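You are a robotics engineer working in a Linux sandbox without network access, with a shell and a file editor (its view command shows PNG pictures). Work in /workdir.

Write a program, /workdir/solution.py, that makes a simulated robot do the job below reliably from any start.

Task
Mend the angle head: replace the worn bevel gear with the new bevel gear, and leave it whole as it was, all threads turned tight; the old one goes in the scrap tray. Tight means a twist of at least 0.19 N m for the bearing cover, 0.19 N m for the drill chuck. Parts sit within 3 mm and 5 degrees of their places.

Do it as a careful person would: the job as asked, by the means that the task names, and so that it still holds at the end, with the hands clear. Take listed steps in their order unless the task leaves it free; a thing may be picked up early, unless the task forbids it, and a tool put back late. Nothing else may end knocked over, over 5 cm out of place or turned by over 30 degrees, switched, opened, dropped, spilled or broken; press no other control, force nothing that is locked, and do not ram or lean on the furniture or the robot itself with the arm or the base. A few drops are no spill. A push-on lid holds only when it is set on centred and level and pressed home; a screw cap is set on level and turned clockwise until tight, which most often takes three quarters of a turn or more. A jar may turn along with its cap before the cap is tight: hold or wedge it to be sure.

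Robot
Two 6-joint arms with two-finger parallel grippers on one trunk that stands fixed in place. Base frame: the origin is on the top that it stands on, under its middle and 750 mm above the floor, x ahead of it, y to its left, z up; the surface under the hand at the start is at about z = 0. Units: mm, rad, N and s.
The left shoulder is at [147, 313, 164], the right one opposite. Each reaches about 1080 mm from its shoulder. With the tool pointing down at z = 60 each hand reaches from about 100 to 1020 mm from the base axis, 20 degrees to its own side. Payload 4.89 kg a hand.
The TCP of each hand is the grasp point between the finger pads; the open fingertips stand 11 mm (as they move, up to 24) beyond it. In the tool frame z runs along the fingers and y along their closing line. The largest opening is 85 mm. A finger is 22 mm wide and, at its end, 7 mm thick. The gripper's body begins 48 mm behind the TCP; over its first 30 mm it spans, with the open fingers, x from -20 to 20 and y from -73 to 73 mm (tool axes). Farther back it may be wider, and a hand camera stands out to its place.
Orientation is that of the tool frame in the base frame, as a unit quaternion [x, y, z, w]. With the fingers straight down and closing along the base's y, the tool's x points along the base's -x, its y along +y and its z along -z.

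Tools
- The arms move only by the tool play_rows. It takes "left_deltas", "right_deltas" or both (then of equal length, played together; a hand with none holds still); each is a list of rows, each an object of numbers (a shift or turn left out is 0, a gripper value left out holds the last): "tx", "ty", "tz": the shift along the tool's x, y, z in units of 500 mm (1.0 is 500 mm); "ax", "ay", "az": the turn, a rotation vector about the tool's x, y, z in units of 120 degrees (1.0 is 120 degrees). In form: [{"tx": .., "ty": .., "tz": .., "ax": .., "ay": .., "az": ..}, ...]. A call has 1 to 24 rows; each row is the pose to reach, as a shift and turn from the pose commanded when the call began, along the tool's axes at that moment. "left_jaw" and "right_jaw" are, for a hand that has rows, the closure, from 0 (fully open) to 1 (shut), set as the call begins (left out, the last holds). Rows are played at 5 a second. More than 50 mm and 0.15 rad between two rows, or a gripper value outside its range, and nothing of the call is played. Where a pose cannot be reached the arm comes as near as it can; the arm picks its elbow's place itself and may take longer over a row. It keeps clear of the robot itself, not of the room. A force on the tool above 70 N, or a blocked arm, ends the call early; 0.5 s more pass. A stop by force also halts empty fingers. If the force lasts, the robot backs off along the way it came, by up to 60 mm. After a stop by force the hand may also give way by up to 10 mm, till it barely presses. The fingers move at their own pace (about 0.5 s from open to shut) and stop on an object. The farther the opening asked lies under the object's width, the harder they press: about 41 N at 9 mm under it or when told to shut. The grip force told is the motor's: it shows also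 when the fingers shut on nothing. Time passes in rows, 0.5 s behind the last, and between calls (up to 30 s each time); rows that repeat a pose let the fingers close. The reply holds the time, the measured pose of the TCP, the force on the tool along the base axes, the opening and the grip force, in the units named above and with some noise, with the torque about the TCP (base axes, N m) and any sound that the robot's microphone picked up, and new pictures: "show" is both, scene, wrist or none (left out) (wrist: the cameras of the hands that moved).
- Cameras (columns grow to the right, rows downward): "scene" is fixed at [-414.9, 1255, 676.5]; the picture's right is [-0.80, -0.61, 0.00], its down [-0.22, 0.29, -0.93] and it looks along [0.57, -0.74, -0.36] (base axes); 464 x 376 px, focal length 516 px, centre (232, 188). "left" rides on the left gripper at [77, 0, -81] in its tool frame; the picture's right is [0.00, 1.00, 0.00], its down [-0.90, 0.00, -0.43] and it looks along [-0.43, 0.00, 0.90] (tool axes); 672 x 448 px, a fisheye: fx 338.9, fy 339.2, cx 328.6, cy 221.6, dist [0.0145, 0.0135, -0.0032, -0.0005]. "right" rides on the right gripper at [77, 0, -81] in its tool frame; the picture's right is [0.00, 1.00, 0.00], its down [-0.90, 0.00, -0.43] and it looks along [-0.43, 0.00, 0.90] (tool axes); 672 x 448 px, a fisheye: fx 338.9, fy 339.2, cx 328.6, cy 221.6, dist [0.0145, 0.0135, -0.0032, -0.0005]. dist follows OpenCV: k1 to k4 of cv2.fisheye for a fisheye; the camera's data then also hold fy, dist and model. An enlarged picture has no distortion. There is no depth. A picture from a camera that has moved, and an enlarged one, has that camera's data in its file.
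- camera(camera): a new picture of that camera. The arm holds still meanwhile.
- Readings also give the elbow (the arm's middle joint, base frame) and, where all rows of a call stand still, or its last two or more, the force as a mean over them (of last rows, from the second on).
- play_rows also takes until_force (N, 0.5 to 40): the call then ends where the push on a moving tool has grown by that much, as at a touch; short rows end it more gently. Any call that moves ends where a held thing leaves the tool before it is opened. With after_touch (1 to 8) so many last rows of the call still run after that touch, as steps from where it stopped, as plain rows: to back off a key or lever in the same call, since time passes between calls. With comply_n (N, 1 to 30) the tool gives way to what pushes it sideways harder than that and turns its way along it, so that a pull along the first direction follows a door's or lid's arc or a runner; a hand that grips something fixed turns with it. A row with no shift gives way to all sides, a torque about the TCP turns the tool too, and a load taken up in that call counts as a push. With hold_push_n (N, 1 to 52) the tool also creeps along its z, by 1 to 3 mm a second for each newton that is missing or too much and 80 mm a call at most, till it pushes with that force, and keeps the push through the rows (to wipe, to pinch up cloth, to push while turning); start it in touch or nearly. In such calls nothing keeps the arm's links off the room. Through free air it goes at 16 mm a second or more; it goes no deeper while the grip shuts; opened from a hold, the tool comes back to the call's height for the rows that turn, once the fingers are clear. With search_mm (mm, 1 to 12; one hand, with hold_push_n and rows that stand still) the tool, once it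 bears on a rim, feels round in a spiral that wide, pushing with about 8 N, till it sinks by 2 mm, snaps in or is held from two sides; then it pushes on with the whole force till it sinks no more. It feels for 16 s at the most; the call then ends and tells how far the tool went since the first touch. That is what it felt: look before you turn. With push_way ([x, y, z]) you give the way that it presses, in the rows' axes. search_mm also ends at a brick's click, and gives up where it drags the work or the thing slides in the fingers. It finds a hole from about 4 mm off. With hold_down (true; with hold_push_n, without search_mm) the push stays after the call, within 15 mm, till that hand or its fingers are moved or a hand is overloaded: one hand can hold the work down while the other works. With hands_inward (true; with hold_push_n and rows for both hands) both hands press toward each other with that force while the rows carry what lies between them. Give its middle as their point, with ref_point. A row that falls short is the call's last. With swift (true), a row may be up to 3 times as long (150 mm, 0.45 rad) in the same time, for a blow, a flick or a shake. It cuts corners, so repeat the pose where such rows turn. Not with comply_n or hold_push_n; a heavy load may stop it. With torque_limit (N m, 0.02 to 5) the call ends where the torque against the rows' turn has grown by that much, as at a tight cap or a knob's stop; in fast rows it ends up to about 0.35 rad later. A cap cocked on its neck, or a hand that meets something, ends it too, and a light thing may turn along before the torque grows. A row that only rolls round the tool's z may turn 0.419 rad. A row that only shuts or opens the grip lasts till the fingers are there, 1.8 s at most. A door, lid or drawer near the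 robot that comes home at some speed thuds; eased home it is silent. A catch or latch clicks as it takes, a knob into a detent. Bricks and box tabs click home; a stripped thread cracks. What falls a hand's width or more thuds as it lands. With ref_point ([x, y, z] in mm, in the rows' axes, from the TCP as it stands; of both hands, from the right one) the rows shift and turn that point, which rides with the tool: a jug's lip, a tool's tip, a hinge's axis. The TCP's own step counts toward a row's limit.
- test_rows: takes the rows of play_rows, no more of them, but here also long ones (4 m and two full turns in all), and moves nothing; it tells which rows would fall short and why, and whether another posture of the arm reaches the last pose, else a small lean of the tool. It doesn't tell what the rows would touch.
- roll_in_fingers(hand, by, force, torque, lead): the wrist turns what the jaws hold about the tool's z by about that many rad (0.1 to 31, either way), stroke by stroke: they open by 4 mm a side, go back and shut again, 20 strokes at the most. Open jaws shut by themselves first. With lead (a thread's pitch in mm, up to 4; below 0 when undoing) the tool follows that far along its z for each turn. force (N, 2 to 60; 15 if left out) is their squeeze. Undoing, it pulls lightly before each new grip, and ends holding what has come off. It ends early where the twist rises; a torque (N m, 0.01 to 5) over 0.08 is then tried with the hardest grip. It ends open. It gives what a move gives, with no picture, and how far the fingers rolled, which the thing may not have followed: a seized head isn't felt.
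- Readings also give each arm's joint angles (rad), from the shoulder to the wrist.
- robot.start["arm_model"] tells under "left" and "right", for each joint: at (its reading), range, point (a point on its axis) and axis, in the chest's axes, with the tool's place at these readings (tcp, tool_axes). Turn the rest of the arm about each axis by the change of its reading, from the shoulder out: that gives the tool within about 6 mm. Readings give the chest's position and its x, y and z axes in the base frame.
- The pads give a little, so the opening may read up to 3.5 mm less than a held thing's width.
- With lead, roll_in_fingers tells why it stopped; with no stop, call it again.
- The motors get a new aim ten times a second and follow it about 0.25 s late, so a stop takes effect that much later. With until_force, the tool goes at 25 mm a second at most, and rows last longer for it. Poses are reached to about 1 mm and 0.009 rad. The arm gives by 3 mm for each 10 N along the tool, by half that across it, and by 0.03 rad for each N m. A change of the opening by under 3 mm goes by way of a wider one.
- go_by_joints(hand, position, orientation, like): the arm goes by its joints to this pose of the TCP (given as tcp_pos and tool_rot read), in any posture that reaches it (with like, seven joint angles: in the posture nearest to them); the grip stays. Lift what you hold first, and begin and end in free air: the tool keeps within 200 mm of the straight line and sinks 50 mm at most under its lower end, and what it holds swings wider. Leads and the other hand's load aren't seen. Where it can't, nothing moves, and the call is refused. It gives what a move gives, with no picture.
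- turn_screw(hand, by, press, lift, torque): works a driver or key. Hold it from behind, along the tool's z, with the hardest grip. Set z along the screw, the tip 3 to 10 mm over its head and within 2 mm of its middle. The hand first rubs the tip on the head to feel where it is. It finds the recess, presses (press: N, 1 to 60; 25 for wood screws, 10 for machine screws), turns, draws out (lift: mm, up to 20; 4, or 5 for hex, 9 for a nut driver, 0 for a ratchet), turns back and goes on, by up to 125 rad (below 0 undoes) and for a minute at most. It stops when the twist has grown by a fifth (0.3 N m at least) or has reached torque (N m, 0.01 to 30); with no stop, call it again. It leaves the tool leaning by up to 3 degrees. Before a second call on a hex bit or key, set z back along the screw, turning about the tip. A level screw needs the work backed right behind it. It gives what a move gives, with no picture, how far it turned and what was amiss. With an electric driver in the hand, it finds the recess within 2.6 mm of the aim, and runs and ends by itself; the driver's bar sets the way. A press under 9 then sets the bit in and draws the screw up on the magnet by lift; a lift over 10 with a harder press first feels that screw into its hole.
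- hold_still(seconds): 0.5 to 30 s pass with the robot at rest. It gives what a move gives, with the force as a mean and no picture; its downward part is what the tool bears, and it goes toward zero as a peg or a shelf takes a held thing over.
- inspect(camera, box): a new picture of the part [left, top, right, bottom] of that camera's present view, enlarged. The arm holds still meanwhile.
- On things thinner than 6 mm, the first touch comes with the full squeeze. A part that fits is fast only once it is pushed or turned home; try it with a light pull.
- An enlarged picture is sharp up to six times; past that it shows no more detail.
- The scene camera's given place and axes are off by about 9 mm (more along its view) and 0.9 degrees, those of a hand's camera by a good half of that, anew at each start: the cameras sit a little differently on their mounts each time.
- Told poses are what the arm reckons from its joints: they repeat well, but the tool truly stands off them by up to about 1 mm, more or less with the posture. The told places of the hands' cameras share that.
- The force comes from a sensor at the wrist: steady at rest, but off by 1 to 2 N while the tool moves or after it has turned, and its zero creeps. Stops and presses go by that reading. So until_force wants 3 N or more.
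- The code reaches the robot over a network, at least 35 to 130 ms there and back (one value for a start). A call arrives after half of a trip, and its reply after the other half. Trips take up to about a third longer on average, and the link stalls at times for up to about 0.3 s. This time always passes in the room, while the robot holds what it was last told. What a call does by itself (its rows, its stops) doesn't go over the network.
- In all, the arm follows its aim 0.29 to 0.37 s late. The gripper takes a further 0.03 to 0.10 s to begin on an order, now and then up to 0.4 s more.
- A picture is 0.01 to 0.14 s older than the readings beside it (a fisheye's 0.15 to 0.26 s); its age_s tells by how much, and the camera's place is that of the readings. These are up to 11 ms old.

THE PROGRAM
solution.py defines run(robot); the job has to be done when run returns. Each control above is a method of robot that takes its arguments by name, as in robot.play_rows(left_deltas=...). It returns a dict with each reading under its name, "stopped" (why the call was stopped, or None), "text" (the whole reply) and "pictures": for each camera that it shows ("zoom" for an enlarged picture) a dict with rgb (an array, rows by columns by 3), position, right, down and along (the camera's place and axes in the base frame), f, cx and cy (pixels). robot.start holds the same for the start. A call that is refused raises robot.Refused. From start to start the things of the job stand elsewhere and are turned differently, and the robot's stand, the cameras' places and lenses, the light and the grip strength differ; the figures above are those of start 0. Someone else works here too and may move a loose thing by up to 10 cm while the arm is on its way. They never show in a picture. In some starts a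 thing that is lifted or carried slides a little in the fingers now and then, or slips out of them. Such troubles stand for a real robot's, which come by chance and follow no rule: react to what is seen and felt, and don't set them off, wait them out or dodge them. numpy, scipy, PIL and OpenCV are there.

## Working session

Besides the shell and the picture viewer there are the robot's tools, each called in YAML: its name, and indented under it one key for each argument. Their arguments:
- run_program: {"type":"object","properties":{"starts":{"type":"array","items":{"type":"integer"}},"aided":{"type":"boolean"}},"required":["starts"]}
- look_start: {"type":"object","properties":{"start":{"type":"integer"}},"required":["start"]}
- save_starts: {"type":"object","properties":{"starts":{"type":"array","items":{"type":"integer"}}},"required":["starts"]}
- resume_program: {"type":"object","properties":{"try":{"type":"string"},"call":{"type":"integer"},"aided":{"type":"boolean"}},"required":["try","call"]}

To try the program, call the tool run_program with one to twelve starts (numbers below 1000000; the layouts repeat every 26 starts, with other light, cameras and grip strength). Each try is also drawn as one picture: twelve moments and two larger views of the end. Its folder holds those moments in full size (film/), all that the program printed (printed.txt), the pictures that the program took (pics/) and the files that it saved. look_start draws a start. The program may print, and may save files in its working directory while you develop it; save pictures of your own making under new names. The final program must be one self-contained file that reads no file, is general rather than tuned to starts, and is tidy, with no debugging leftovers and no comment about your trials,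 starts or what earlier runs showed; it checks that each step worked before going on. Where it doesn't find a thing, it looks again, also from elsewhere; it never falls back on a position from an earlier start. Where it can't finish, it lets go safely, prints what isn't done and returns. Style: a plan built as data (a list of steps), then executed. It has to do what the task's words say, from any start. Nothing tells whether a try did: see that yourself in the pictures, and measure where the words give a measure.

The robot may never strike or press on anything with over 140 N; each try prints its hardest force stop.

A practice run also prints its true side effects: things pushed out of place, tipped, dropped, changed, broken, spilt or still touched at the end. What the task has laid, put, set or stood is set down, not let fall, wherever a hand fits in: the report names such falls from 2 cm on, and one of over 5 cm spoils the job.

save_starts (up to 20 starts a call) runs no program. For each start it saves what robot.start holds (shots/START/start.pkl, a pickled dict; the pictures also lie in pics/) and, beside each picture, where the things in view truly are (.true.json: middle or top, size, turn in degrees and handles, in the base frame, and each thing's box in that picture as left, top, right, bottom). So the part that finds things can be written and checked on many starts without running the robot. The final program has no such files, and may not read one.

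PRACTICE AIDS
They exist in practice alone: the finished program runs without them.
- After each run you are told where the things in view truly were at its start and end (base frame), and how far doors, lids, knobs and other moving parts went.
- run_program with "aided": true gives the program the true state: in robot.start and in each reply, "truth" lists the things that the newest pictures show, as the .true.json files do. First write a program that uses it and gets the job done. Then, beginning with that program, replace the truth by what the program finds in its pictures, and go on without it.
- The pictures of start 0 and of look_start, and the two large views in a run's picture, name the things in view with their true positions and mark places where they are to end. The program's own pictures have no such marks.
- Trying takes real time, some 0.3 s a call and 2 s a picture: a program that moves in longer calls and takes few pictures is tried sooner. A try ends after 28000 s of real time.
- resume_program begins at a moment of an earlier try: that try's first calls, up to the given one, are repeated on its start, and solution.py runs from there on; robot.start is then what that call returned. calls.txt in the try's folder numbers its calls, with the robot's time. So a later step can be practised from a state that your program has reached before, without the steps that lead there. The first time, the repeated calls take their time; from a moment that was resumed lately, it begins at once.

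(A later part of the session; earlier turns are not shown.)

```bash
cd /workdir && for s in 364 369 371; do echo == $s; grep -B9 -A3 "PRINT.*was block" runs/033_start$s/moves.txt | cut -c1-330; done
```

```text
== 364
963.8 c586 3 [206.6 259.2  70.3] hd0.17 tl0.55 F [0.1, 0.1, -0.8] T [-0.02, 0.02, 0.0] w 40.0 31.9 
967.1 c588 12 [202.6 263.3  65.5] hd-1.40 tl0.52 F [0.2, -0.7, -2.2] T [0.12, 0.12, -0.03] w 40.0 31.7 
970.2 c589 12 [198.4 267.3  65.4] hd-2.73 tl0.71 F [0.8, -4.3, -6.6] T [0.89, 0.3, -0.07] w 40.0 31.8 
973.3 c590 12 [193.6 270.8  65.3] hd2.46 tl1.01 F [1.7, -7.8, -12.1] T [1.83, 0.23, 0.18] w 40.0 31.6 
975.0 c591 5 [193.7 273.1  69.4] hd1.56 tl1.11 F [2.4, -9.2, -13.7] T [2.08, 0.11, 0.37] w 40.0 31.9  the right forearm leant on something, up to 50 N hardest press of base, trunk or arm so far: 50 N
975.0 c591 NOTE the right forearm leant on something, up to 50 N hardest press of base, trunk or arm so far: 50 N
975.0 c592 inhand v175 bearing cover 0.99 [-1.4  0.4  0.9] [-0.   0.9 -0. ] [193.3 281.2  51.7] ln12 hd90 TRUE [194.0, 283.0, 52.0] ln12
976.4 c593 1 [192.6 273.8  72.2] hd1.59 tl1.12 F [2.4, -9.1, -13.8] T [2.09, 0.13, 0.37] w 40.0 31.7 stopped in row 1 (right hand): the arm was blocked (forearm on something outside); the com the right forearm leant on something, up to 104 N hardest press of base, trunk or arm so far: 101 N
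976.4 c593 NOTE the right forearm leant on something, up to 104 N hardest press of base, trunk or arm so far: 101 N
976.4 c593 PRINT Setback in 'put the bearing cover on the spindle': stopped in row 1 (right hand): the arm was blocked (forearm on something outside); the commanded pose is now the measured one
977.3 c594 1 [192.6 273.8  72.3] hd1.58 tl1.12 F [-0.3, 0.2, -0.6] T [-0.02, -0.02, -0.04] w 40.0 31.9  the right forearm leant on something, up to 15 N hardest press of base, trunk or arm so far: 101 N
977.3 c594 NOTE the right forearm leant on something, up to 15 N hardest press of base, trunk or arm so far: 101 N
978.2 c595 1 [192.6 273.9  72.3] hd1.58 tl1.12 F [0.0, 0.1, -0.4] T [-0.02, -0.01, 0.0] w 40.0 32.0  the right forearm leant on something, up to 14 N hardest press of base, trunk or arm so far: 101 N
978.2 c595 NOTE the right forearm leant on something, up to 14 N hardest press of base, trunk or arm so far: 101 N
979.5 c597 1 [184.4 256.6  72.2] hd1.60 tl1.13 F [-0.2, -0.1, -0.6] T [0.01, 0.0, -0.03] w 40.0 31.5 stopped in row 1 (right hand): the force on the tool passed its limit at 70 N (the reading the right forearm leant on something, up to 67 N hardest press of base, trunk or arm so far: 101 N
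979.5 c597 NOTE the right forearm leant on something, up to 67 N hardest press of base, trunk or arm so far: 101 N
980.8 c598 8 [184.3 256.7  73.4] hd1.61 tl1.13 F [0.3, 0.3, -0.6] T [-0.01, 0.02, 0.04] w 40.0 31.6 stopped in row 3 (right hand): the arm was blocked (forearm on something outside); the com the right forearm leant on something, up to 79 N hardest press of base, trunk or arm so far: 101 N
980.8 c598 NOTE the right forearm leant on something, up to 79 N hardest press of base, trunk or arm so far: 101 N
980.8 c598 PRINT Setback while getting clear: stopped in row 3 (right hand): the arm was blocked (forearm on something outside); the commanded pose is now the measured one
984.1 c600 12 [256.5 207.2 280.4] hd2.43 tl0.58 F [0.3, 2.2, 0.9] T [-0.3, 0.0, 0.08] w 59.9 0.1  the right forearm leant on something, up to 16 N hardest press of base, trunk or arm so far: 101 N
984.1 c600 NOTE the right forearm leant on something, up to 16 N hardest press of base, trunk or arm so far: 101 N
986.2 c601 7 [310.1 170.1 378.8] hd-3.14 tl0.44 F [0.2, 4.5, 4.5] T [-0.54, -0.22, 0.23] w 59.9 0.1  hardest press of base, trunk or arm so far: 101 N
== 369
175.2 c114 measure v19 drill chuck far loc 0.95 [243.6 291.2  20.3] ln111 hd-89 TRUE [244.0, 290.0, 20.0] ln110 2.3s
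175.2 c114 hold 37 55 [243.8 277.2  30.1] hd1.58 tl1.07 -> [252.  237.   27.4] ln0 hd83 [248.3 223.3  36.9] hd-1.83 tl0.87 0.5s
184.0 c116 12 [257.2 253.3 232.1] hd1.99 tl0.88 F [-0.8, 7.5, -4.1] T [-0.15, -0.36, 0.09] w 54.9 0.1 
185.9 c117 6 [243.4 276.9  84.5] hd1.59 tl1.07 F [-1.3, 8.3, -5.0] T [0.17, -0.46, -0.1] w 54.9 0.0 
185.9 c118 measure v20 drill chuck  loc 0.53 [244.1 289.3  23.8] ln117 hd-89 TRUE [244.0, 290.0, 20.0] ln110 3.4s
185.9 c118 hold 37 55 [243.8 277.2  30.1] hd1.58 tl1.07 -> [252.  237.   27.4] ln0 hd83 [248.3 223.3  36.9] hd-1.83 tl0.87 0.5s
190.8 c120 1 [243.  277.   84.7] hd1.59 tl1.07 F [-1.0, 8.5, -5.0] T [0.13, -0.42, -0.04] w 54.9 0.2 
194.5 c121 13 [243.9 277.7  34.6] hd1.60 tl1.07 F [-0.7, 0.0, -0.3] T [0.05, -0.07, -0.09] w 54.9 0.1 stopped in row 13 (right hand): the arm was blocked (forearm on something outside); the co the right forearm leant on something, up to 69 N hardest press of base, trunk or arm so far: 69 N
194.5 c121 NOTE the right forearm leant on something, up to 69 N hardest press of base, trunk or arm so far: 69 N
194.5 c121 PRINT Setback in 'take the drill chuck off and stand it aside': stopped in row 13 (right hand): the arm was blocked (forearm on something outside); the commanded pose is now the measured one
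195.5 c122 1 [243.8 277.7  34.6] hd1.59 tl1.07 F [-0.6, 0.2, -0.3] T [0.03, -0.07, -0.08] w 60.0 0.0  hardest press of base, trunk or arm so far: 69 N
195.5 c122 NOTE hardest press of base, trunk or arm so far: 69 N
197.0 c123 4 [243.6 277.5  84.2] hd1.60 tl1.07 F [-0.5, 0.3, -0.5] T [0.06, -0.05, -0.07] w 60.0 0.2  hardest press of base, trunk or arm so far: 69 N
== 371
545.9 c348 1 [375.6 119.3  56.1] hd1.57 tl0.41 F [0.7, -0.1, -0.8] T [0.03, 0.1, -0.04] w 22.0 41.6 
549.1 c350 12 [295.7  50.2  76.2] hd3.03 tl0.77 F [2.1, -3.8, 0.5] T [0.53, 0.18, -0.32] w 22.0 42.1 
552.3 c351 12 [217.1 101.4  56.3] hd-2.26 tl1.14 F [4.1, -9.6, 1.0] T [0.77, 0.12, -0.78] w 22.0 41.8 
553.6 c352 3 [197.8 121.6  51.2] hd-1.57 tl1.22 F [5.1, -10.8, 0.7] T [0.67, 0.13, -0.95] w 22.0 41.5 
553.6 c353 inhand v84 new bevel gear 0.94 [ 0.  -0.3 -1.1] [-0.  -2.1  0. ] [197.5 105.1  30.8] ln2 hd88 TRUE [198.0, 105.0, 33.0] ln3
554.8 c354 1 [197.7 120.5  52.4] hd-1.58 tl1.19 F [5.0, -10.8, 1.2] T [0.76, 0.14, -0.93] w 22.0 41.4 
556.1 c355 3 [197.8 120.3  46.3] hd-1.58 tl1.19 F [0.2, -0.2, -0.7] T [0.07, 0.02, 0.0] w 22.0 41.5 
558.6 c356 13 [197.3 121.4  36.5] hd-1.58 tl1.18 F [-0.1, -0.1, -1.4] T [0.01, -0.02, -0.02] w 22.0 42.0 stopped in row 10 (right hand): the arm was blocked (hand on something outside); the comma the right wrist leant on something, up to 51 N hardest press of base, trunk or arm so far: 38 N
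558.6 c356 NOTE the right wrist leant on something, up to 51 N hardest press of base, trunk or arm so far: 38 N
558.6 c356 PRINT Setback in 'put the new bevel gear on the spindle': stopped in row 10 (right hand): the arm was blocked (hand on something outside); the commanded pose is now the measured one
561.2 c357 9 [197.5 121.2  52.5] hd-1.58 tl1.19 F [-0.8, 0.5, -1.4] T [-0.08, -0.05, 0.09] w 22.0 41.8  the right wrist leant on something, up to 17 N hardest press of base, trunk or arm so far: 38 N
561.2 c357 NOTE the right wrist leant on something, up to 17 N hardest press of base, trunk or arm so far: 38 N
562.1 c358 1 [197.5 121.2  52.2] hd-1.58 tl1.19 F [-0.6, 0.4, -1.3] T [-0.05, -0.04, 0.07] w 22.0 42.2  hardest press of base, trunk or arm so far: 38 N
562.1 c358 NOTE hardest press of base, trunk or arm so far: 38 N
563.5 c359 3 [197.6 121.   46.6] hd-1.58 tl1.19 F [0.6, 0.0, -1.1] T [0.0, 0.04, -0.07] w 22.0 42.1  hardest press of base, trunk or arm so far: 38 N
563.5 c359 NOTE hardest press of base, trunk or arm so far: 38 N
566.2 c360 13 [197.3 122.9  35. ] hd-1.59 tl1.18 F [-0.3, 0.3, -1.2] T [-0.03, -0.01, 0.02] w 22.0 41.6 stopped in row 11 (right hand): the arm was blocked (hand on something outside); the comma the right wrist leant on something, up to 73 N hardest press of base, trunk or arm so far: 62 N
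566.2 c360 NOTE the right wrist leant on something, up to 73 N hardest press of base, trunk or arm so far: 62 N
566.2 c360 PRINT Setback while getting clear: stopped in row 11 (right hand): the arm was blocked (hand on something outside); the commanded pose is now the measured one
569.5 c362 12 [240.4 141.1 266.1] hd-2.33 tl0.80 F [-1.4, 2.0, -0.5] T [-0.24, -0.11, 0.21] w 59.9 0.0  the right wrist leant on something, up to 5 N hardest press of base, trunk or arm so far: 62 N
569.5 c362 NOTE the right wrist leant on something, up to 5 N hardest press of base, trunk or arm so far: 62 N
572.2 c363 10 [310.5 170.7 379.8] hd3.14 tl0.44 F [-2.1, 2.8, -2.0] T [-0.32, -0.09, 0.27] w 59.9 0.1  hardest press of base, trunk or arm so far: 62 N
```

```bash
cd /workdir && ls && wc -l src/* && cat dev/build.sh && cat src/10_geom* src/15_robot* src/20_shape*
```

```text
dev
pics
runs
shots
solution.py
src
start0
view
   75 src/10_geom.py
  103 src/15_robot.py
  133 src/20_shape.py
  264 src/30_vision.py
  345 src/40_bench.py
  153 src/50_arm.py
   86 src/55_turn.py
  512 src/60_job.py
   52 src/70_plan.py
 1723 total
#!/bin/bash
# build.sh [extra files]: solution + harness + extras;  build.sh clean: the solution alone
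cd /workdir
if [ "$1" = clean ]; then cat src/*.py > solution.py; else cat src/*.py dev/harness.py "$@" > solution.py; fi
python3 -m py_compile solution.py && wc -l solution.py; rm -rf __pycache__
mkdir -p /tmp/imp && cd /tmp/imp && python3 -c "import runpy; runpy.run_path('/workdir/solution.py'); print('imports')"
"""Mend the angle head: swap the worn bevel gear for the new one and close the head again.

The left arm is folded out of the way and the right arm does the work. Its hand camera finds
the parts by colour and measures them by fitting their outlines. The job is the list PLAN at
the end of this file; every step checks its own result and is tried again after a setback.
"""
import functools
import itertools
import math
from dataclasses import dataclass

import cv2
import numpy as np
from scipy import ndimage
from scipy.spatial.transform import Rotation


class Setback(Exception):
    """A step went wrong in a way that a fresh look and another go may mend."""


# ---------------------------------------------------------------------------- poses (4 x 4, mm)

def frame(axes=np.eye(3), origin=(0, 0, 0)):
    pose = np.eye(4)
    pose[:3, :3], pose[:3, 3] = axes, origin
    return pose


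def shift(x=0.0, y=0.0, z=0.0):
    return frame(origin=(x, y, z))


def turn(x=0.0, y=0.0, z=0.0):
    return frame(cv2.Rodrigues(np.array([x, y, z], float))[0])


def nudge(six):
    return shift(*six[:3]) @ turn(*six[3:])


def inverse(pose):
    return frame(pose[:3, :3].T, -pose[:3, 3] @ pose[:3, :3])


def carry(pose, points):
    return np.asarray(points, float) @ pose[:3, :3].T + pose[:3, 3]


def about(point, motion):
    """The motion, made round a point instead of round the origin."""
    return shift(*point) @ motion @ shift(*-np.asarray(point, float))


def rotvec(pose):
    return Rotation.from_matrix(pose[:3, :3]).as_rotvec()


def lean(pose):
    """Angle between the pose's z and straight up."""
    return math.acos(np.clip(pose[2, 2], -1, 1))


def gap(a, b):
    return float(np.linalg.norm(np.subtract(a, b)))


def unit(vectors):
    return vectors / (np.linalg.norm(vectors, axis=-1, keepdims=True) + 1e-12)


def wrap(angle):
    return (angle + math.pi) % math.tau - math.pi


# ---------------------------------------------------------------------------- the right arm's build

UPPER_ARM, FOREARM, SIDESTEP, WRIST_LINK, HAND_LENGTH = 425, 392, 133, 100, 242
SHOULDER, LEFT_BASE = np.array([60.0, -420.0, 164.0]), np.array([60.0, 420.0])
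FULL_STRETCH, EASY_STRETCH, FULL_ROLL = 814, 802, 2.95
PAD = 11                         # half the width of a finger
PALM = ((-20, 20), (-63, 63), (-90, -48))
GRIPPER_BODY = ((-38, 38), (-40, 40), (-200, -75))
CAMERA_BODY = ((38, 98), (-23, 23), (-120, -72))


def stance(point, heading, tilt):
    """The hand pointing down with its camera toward the heading, then leant to that side."""
    return shift(*point) @ turn(z=heading) @ turn(x=math.pi) @ turn(y=-tilt)


def fingertip(opening):
    """How far the fingertips stand beyond the TCP."""
    return float(np.interp(opening, [0, 21, 30, 42, 56, 70, 85], [24, 23.8, 23.3, 22, 19.6, 16, 11]))


def finger_boxes(opening):
    """Ranges along the tool's x, y and z of boxes that hold the fingers."""
    tip, half = fingertip(opening), opening / 2
    one = [((-PAD, PAD), (half, half + 8), (tip - 38, tip)),
           ((-PAD, PAD), (half + 7, half + 14), (tip - 45, tip - 16)),
           ((-19, 19), (half + 3, half + 31), (tip - 75, tip - 42))]
    return one + [(x, (-y[1], -y[0]), z) for x, y, z in one]


@functools.lru_cache
def hand_skin(opening):
    """Points all over the fingers, the gripper's body and the camera, in the tool's frame."""
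    boxes = finger_boxes(opening) + [PALM, GRIPPER_BODY, CAMERA_BODY]
    points = []
    for box in boxes:
        spacing = 9 if box[2][1] > -60 else 16
        axes = [np.linspace(a, b, 1 + math.ceil((b - a) / spacing)) for a, b in box]
        grid = np.array(list(itertools.product(*axes)))
        points.append(grid[(grid[..., None] == np.array(box)).any((1, 2))])
    return np.vstack(points)


class Posture:
    """Where the arm's joints are for given TCP points and finger directions (any number)."""

    def __init__(self, point, along):
        self.knuckle = point - HAND_LENGTH * along
        x, y, _ = (self.knuckle - SHOULDER).T
        swing = np.arctan2(y, x) - np.arcsin(np.minimum(SIDESTEP / np.hypot(x, y), 1))
        self.side = np.stack([-np.sin(swing), np.cos(swing), 0 * swing], -1)
        self.link = unit(np.cross(self.side, along))
        self.across = np.cross(along, self.link)
        self.wrist = self.knuckle + WRIST_LINK * self.link - SIDESTEP * self.side
        self.stretch = np.linalg.norm(self.wrist - SHOULDER, axis=-1)

    @classmethod
    def of(cls, poses):
        posture = cls(poses[..., :3, 3], poses[..., :3, 2])
        posture.roll = np.arctan2(np.sum(poses[..., :3, 0] * posture.across, -1),
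                                  np.sum(poses[..., :3, 0] * posture.link, -1))
        posture.possible = ((posture.stretch < FULL_STRETCH) & (posture.stretch > 250)
                            & (np.abs(posture.roll) < FULL_ROLL)
                            & (np.abs(np.sum(poses[..., :3, 2] * posture.side, -1)) < 0.8))
        return posture

    def skin(self):
        """Points on the undersides of the wrist, the forearm and the elbow."""
        line, stretch = unit(self.wrist - SHOULDER), self.stretch[:, None]
        ahead = (stretch ** 2 + UPPER_ARM ** 2 - FOREARM ** 2) / (2 * stretch)
        elbow = (SHOULDER + ahead * line
                 + np.sqrt(np.maximum(UPPER_ARM ** 2 - ahead ** 2, 0)) * np.cross(line, self.side))
        balls = [self.knuckle, self.knuckle + WRIST_LINK * self.link, self.wrist + 65 * self.side,
                 elbow + 150 * self.side] + list(np.linspace(self.wrist, elbow, 6))
        ball = 58 * unit(np.array(list(itertools.product((-1, 0, 1), (-1, 0, 1), (-1, 0)))))
        return (np.stack(balls, 1)[:, :, None] + ball).reshape(len(elbow), -1, 3)


def eased(pose):
    """The pose, leant about its TCP just so far that the arm reaches it with ease."""
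    for _ in range(45):
        posture = Posture.of(pose)
        if posture.stretch < EASY_STRETCH:
            break
        pose = about(pose[:3, 3], turn(*-0.02 * posture.side)) @ pose
    return pose


def between(start, end, stride, swing=0.125):
    """Poses from start (left out) to end, in a straight line and within the last joint's range."""
    first, last = Posture.of(start).roll, Posture.of(end).roll
    count = max(1, math.ceil(gap(start[:3, 3], end[:3, 3]) / stride), int(abs(last - first) / swing))
    while True:
        poses = np.linspace(start, end, count + 1)
        along, roll = unit(poses[:, :3, 2]), np.linspace(first, last, count + 1)[:, None]
        posture = Posture(poses[:, :3, 3], along)
        camera_side = np.cos(roll) * posture.link + np.sin(roll) * posture.across
        poses[:, :3, :3] = np.stack([camera_side, np.cross(along, camera_side), along], -1)
        if np.linalg.norm(np.diff(poses[:, :3, :3], axis=0), axis=(1, 2)).max() < swing * math.sqrt(2):
            return poses[1:]
        count += 1


# ---------------------------------------------------------------------------- the parts

class Shape:
    """A solid of revolution. Each (radius, height, coloured) ends one band of its surface."""

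    def __init__(self, colour, profile):
        self.colour = colour
        self.r, self.z, coloured = np.array(profile, float).T
        self.z = self.z + 1e-3 * np.arange(len(self.z))
        self.coloured = coloured[1:] > 0
        self.radius, self.height = self.r.max(), self.z.max()
        self.middle = np.array([0, 0, self.height / 2])
        self.skin = self.rings(self.r, self.z, 16)[0]
        knots = np.arange(0, len(self.r) - 0.9, 0.25), np.arange(len(self.r))
        self.fine_skin = self.rings(np.interp(*knots, self.r), np.interp(*knots, self.z), 48)[0]
        self.bands = np.array([self.skin[i:i + 32] for i in range(0, len(self.skin) - 16, 16)])

    @staticmethod
    def rings(radii, heights, count):
        """Points and tangents of circles round the axis."""
        angle = np.tile(np.arange(count) * math.tau / count, len(radii))
        r, z = np.repeat(radii, count), np.repeat(heights, count)
        return (np.c_[r * np.cos(angle), r * np.sin(angle), z],
                np.c_[-np.sin(angle), np.cos(angle), 0 * z])

    def cast(self, eye, rays):
        """For unit rays from the eye: whether each meets a coloured band first, and how far off."""
        slope = np.diff(self.r) / np.diff(self.z)
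        at_eye = self.r[:-1] + slope * (eye[2] - self.z[:-1])
        dz = rays[:, 2:]
        a = 1 - dz ** 2 * (1 + slope ** 2)
        b = rays[:, :2] @ eye[:2, None] - at_eye * slope * dz
        square = b * b - a * (eye[:2] @ eye[:2] - at_eye ** 2)
        reach = np.full(a.shape, np.inf)
        for sign in (-1, 1):
            t = (-b + sign * np.sqrt(np.abs(square))) / (a + 1e-12)
            z = eye[2] + t * dz
            hit = (square >= 0) & ((z - self.z[:-1]) * (z - self.z[1:]) <= 0)
            reach = np.minimum(reach, np.where(hit, t, np.inf))
        nearest = reach.min(1)
        return self.coloured[reach.argmin(1)] & np.isfinite(nearest), nearest

    def outline(self, eye):
        """Points that bound the coloured area as the eye sees it, and their outward directions."""
        points, tangents = self.rings(self.r, self.z, 90)
        dr, dz = np.diff(self.r), np.diff(self.z)
        band = np.repeat(np.arange(len(dz)), np.abs(dz).astype(int))
        share = (np.arange(len(band)) * 0.618) % 1
        r, z = self.r[band] + share * dr[band], self.z[band] + share * dz[band]
        cosine = (r + (eye[2] - z) * dr[band] / dz[band]) / (np.hypot(*eye[:2]) + 1e-9)
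        for side in (-1, 1):
            angle = math.atan2(eye[1], eye[0]) + side * np.arccos(np.clip(cosine, -1, 1))
            c, s = np.cos(angle), np.sin(angle)
            points = np.r_[points, np.c_[r * c, r * s, z]]
            tangents = np.r_[tangents, np.c_[dr[band] * c, dr[band] * s, dz[band]]]
        sight = points - eye
        across = unit(np.cross(sight, tangents))
        (one, near_one), (other, near_other) = (
            self.cast(eye, unit(sight + side * across)) for side in (0.06, -0.06))
        in_front = np.minimum(near_one, near_other) > np.linalg.norm(sight, axis=1) - 3
        keep = (one != other) & in_front
        return points[keep], (across * np.where(one, -1, 1)[:, None])[keep]


@dataclass(frozen=True)
class Grip:
    """A way to hold a part across its axis."""
    width: float
    height: float                # where on the axis the pads bear
    bite: float                  # how far the fingertips reach past that point
    floor: float = -math.inf     # the fingers must stay above this height of the part

    @property
    def slants(self):
        return range(-105, 106, 5) if self.floor > 0 else range(-175, 181, 5)

    def hand(self, slant):
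        """The hand's pose in the part's frame, with the fingers so many degrees off the axis."""
        slant = math.radians(slant)
        aside = float(np.clip(15 * slant, -5, 5)) if self.floor > 0 else 0.0
        corner = self.bite * math.cos(slant) + (PAD - abs(aside)) * abs(math.sin(slant))
        return (shift(z=max(self.height, self.floor + corner)) @ stance((0, 0, 0), 0, slant)
                @ shift(-aside, 0, self.bite - fingertip(self.width)))


@dataclass(frozen=True, eq=False)
class Part:
    name: str
    shape: Shape
    grips: tuple                 # the first is the one for work on the spindle
    seat: float                  # height of its foot in the closed head
    rests: tuple                 # the leans at which it can lie
    rights: float                # let go at a lean under this, it settles on its foot
    pitch: float = 0.0
    thread: float = 0.0          # how far it rises till it is off its thread

    def nearest_rest(self, angle):
        return min(self.rests, key=lambda rest: abs(rest - angle))


GEAR_PROFILE = [(5.5, 0, 1), (12.5, 0, 1), (20.4, 7, 1), (20.7, 10, 1), (10.75, 10.5, 1),
                (10.75, 23, 1), (5.5, 23, 1), (5.5, 0, 0)]
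CHUCK_PROFILE = [(0, 0, 0), (16, 0, 0), (16, 12.7, 0), (17.9, 13.3, 1), (18.8, 17.2, 1),
                 (18.8, 32.7, 1), (17.9, 35.5, 1), (15.9, 42.2, 1), (12.5, 42.2, 1),
                 (8.2, 50.2, 0), (4.5, 50.2, 0), (4, 54.7, 0), (0, 54.7, 0)]
COVER_PROFILE = [(0, 0, 1), (27.7, 0, 1), (27.85, 13, 1), (19.7, 19.9, 1), (19.85, 39.5, 1),
                 (18.15, 41.5, 1), (5.5, 41.5, 1), (5.5, 1, 0), (0, 1, 0)]
BEARING_PROFILE = [(0, 0, 0), (7.8, 0, 0), (12.4, 0, 1), (15, 0, 0), (15, 12, 0), (12.4, 12.3, 0),
                   (7.8, 12.3, 1), (0, 12, 0)]
BEARING_RIM = Shape("steel", [(0, 0, 0), (15, 0, 0), (15, 12.3, 1), (0, 12.3, 0)])
GEAR_GRIPS = (Grip(21.5, 16, 4, floor=12.3), Grip(41, 8.5, 6))

CHUCK = Part("drill chuck", Shape("black", CHUCK_PROFILE), (Grip(37, 25, 11), Grip(37, 25, 4)),
             seat=89, rests=(0, math.pi / 2), rights=0.2, pitch=1.0, thread=4.0)
COVER = Part("bearing cover", Shape("blue", COVER_PROFILE),
             (Grip(40, 28, 8, floor=21), Grip(55.5, 7, 10), Grip(40, 34, 4, floor=30)),
             seat=45, rests=(0, 1.86, math.pi), rights=0.6, pitch=1.5, thread=4.4)
BEARING = Part("ball bearing", Shape("red", BEARING_PROFILE),
               (Grip(30, 5, 4, floor=1.8), Grip(30, 9, 2.5, floor=7.2)),
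               seat=69, rests=(0, math.pi / 2), rights=0.9)
WORN_GEAR = Part("worn bevel gear", Shape("rust", GEAR_PROFILE), GEAR_GRIPS,
                 seat=46, rests=(0, 2.19, math.pi), rights=1.25)
NEW_GEAR = Part("new bevel gear", Shape("brass", GEAR_PROFILE), GEAR_GRIPS,
                seat=46, rests=(0, 2.19, math.pi), rights=1.25)

SPINDLE_TOP, PLATE_TOP, TRAY_FLOOR, TRAY_RIM = 100, 10, 4, 28
HEAD_DRUMS = [(30, 52), (6, SPINDLE_TOP)]                  # radius, top
HEAD_BLOCKS = [(-41, 105, 51, PLATE_TOP),                  # back, front, half width, top
               (-34, -7, 73, 8), (72, 99, 73, 8),          # the plate's lugs
               (0, 93, 20, 48), (0, 108, 5, 33),           # the neck and its shaft
               (57, 76, 32, 56)]                           # the clamp
```

```bash
cd /workdir && cat src/50_arm*
```

```text
# ---------------------------------------------------------------------------- moving

class Arm:
    """The right arm and its camera. Rows count from the commanded pose, so that is kept as aim."""

    def __init__(self, robot):
        self.robot, self.readings = robot, dict(robot.start)
        self.aim = self.pose
        self.lens = robot.start["pictures"]["right"]
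        self.mount, self.grey = np.eye(4), np.full(3, 128.0)
        self.camera = inverse(self.pose) @ self.view(self.lens).told

    @property
    def pose(self):
        return frame(Rotation.from_quat(self.readings["right_tool_rot"]).as_matrix(),
                     self.readings["right_tcp_pos"])

    @property
    def opening(self):
        return float(np.clip(self.readings["right_width"], 0, 85))

    @property
    def grips(self):
        return self.readings["right_grip_force"] > 6

    @property
    def down(self):
        """Straight down, in the axes of the rows."""
        return (-self.aim[2, :3]).tolist()

    def twist(self, axis):
        """Hold still and read the torque on the hand round an upright axis, in N m."""
        self.play([self.aim] * 3)
        x, y = (self.pose[:2, 3] - axis) / 1000
        force = self.readings["right_force"]
        return self.readings["right_ft_torque"][2] + x * force[1] - y * force[0]

    def call(self, name, **arguments):
        try:
            reply = getattr(self.robot, name)(**arguments)
        except self.robot.Refused as refusal:
            raise Setback(f"{name} was refused: {refusal}") from None
        self.readings.update(reply)
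        return reply

    def view(self, picture):
        view = View(picture, self.mount, self.grey)
        for box in finger_boxes(self.opening) + [PALM]:
            view.hide(carry(self.pose, list(itertools.product(*np.add(box, (-0.7, 0.7))))))
        return view

    def look(self, balance=False):
        """A wide view; with balance, its middle is taken to show mostly bare bench."""
        picture = self.call("camera", camera="right")["pictures"]["right"]
        if balance:
            self.grey = np.median(picture["rgb"][100:330, 200:450].reshape(-1, 3), axis=0)
        return self.view(picture)

    def zoom(self, point, radius, part):
        """An enlarged view of what lies within the radius of a point."""
        camera = self.pose @ self.camera @ self.mount
        distance = gap(point, camera[:3, 3])
        size = np.array(self.lens["rgb"].shape[1::-1])
        half = int(np.clip(radius * self.lens["f"] / distance, 40, 200))
        middle = np.clip(project(self.lens, camera, point), half, size - half).astype(int)
        box = [int(edge) for edge in (*(middle - half), *(middle + half))]
        view = self.view(self.call("inspect", camera="right", box=box)["pictures"]["zoom"])
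        if part in (WORN_GEAR, NEW_GEAR):
            view.fill_teeth(part.shape.colour, distance)
        return view

    def rows(self, poses):
        rows, swing = [], np.zeros(3)
        for pose in poses:
            step = inverse(self.aim) @ pose
            short_way = rotvec(step)
            long_way = short_way - math.tau * unit(short_way)
            swing = short_way if gap(short_way, swing) <= gap(long_way, swing) else long_way
            numbers = np.r_[step[:3, 3] / 500, swing / math.radians(120)]
            rows.append(dict(zip(("tx", "ty", "tz", "ax", "ay", "az"), numbers.round(7).tolist())))
        return rows

    def allows(self, poses):
        """Whether the arm gets through these poses without meeting the robot itself."""
        some = [poses[i] for i in np.unique(np.linspace(0, len(poses) - 1, 16).round().astype(int))]
        return "fall short" not in self.call("test_rows", right_deltas=self.rows(some))["text"]

    def play(self, poses, opening=None, **options):
        """One call's worth of poses. Tells whether a limit given in the options ended it."""
        if opening is not None:
            options["right_jaw"] = float(np.clip(1 - opening / 85, 0, 1))
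        reply = self.call("play_rows", right_deltas=self.rows(poses), **options)
        stopped, short = reply["stopped"] or "", "out of reach" in reply["text"]
        if "commanded pose" in stopped or short or "hold_push_n" in options:
            self.aim = self.pose
        elif stopped:
            self.aim = shift(z=self.pose[2, 3] - poses[-1][2, 3]) @ poses[-1]
        else:
            self.aim = poses[-1]
        if short or (stopped and "asked" not in stopped and "search_mm" not in options):
            raise Setback(stopped or "the arm fell short")
        return bool(stopped)

    def move(self, *goals, stride=40, **options):
        """Go straight through one pose after the other, so many mm a row at most."""
        path = [pose for a, b in zip((self.aim, *goals), goals) for pose in between(a, b, stride)]
        poses, last = [], self.aim
        for pose, after in zip(path, path[1:]):
            if gap(last[:3, 3], after[:3, 3]) > stride or gap(last[:3, :3], after[:3, :3]) > 0.18:
                poses.append(last := pose)
        poses.append(path[-1])
        batch = 12 if max(gap(pose[:3, :3], self.aim[:3, :3]) for pose in poses) > 1.9 else 24
        return any(self.play(poses[i:i + batch], **options) for i in range(0, len(poses), batch))

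    def feel(self, rise, force):
        """Go up or down slowly; tells whether something stood against it."""
        return self.move(shift(z=rise) @ self.aim, stride=4 if abs(rise) > 30 else 2, until_force=force)

    def jaws(self, opening, rows=1):
        self.play([self.aim] * rows, opening)

    def trust_readings(self, share):
        """In free air, take part of the difference between aim and reading as the aim's error."""
        error = inverse(self.aim) @ self.pose
        if np.linalg.norm(error[:3, 3]) > 3:
            share = 1
        self.aim = self.aim @ nudge(share * np.r_[error[:3, 3], rotvec(error)])

    def line_up(self, goal):
        """Go to a pose near by, as exactly as the arm can."""
        for _ in range(4):
            self.play([*between(self.aim, goal, 15), goal])
            if gap(self.pose[:2, 3], goal[:2, 3]) < 0.4:
                break
            self.trust_readings(0.5)


def fold_left_arm(arm):
    """Tuck the left arm up and swing it back, which turns its shoulder away from the work."""
    model = arm.robot.start["arm_model"]["left"]
    now, back = arm.readings["left_joint angles"][0], 2.2
    for swing in np.linspace(now, back, 1 + math.ceil(abs(back - now) / 1.3)):
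        angles = [float(swing), -0.55, 0.0, 1.65, 1.1, math.pi / 2, 0.0]
        pose = shift(*arm.readings["chest position"])
        for axis, point, was, angle in zip(model["axis"], model["point"], model["at"], angles):
            pose = pose @ about(point, turn(*np.multiply(axis, angle - was)))
        pose = pose @ frame(np.transpose(model["tool_axes"]), model["tcp"])
        arm.call("go_by_joints", hand="left", position=pose[:3, 3].tolist(), like=angles,
                 orientation=Rotation.from_matrix(pose[:3, :3]).as_quat().tolist())
    if abs(arm.readings["left_joint angles"][0] - back) > 0.2:
        raise Setback("the left arm didn't swing back")
```

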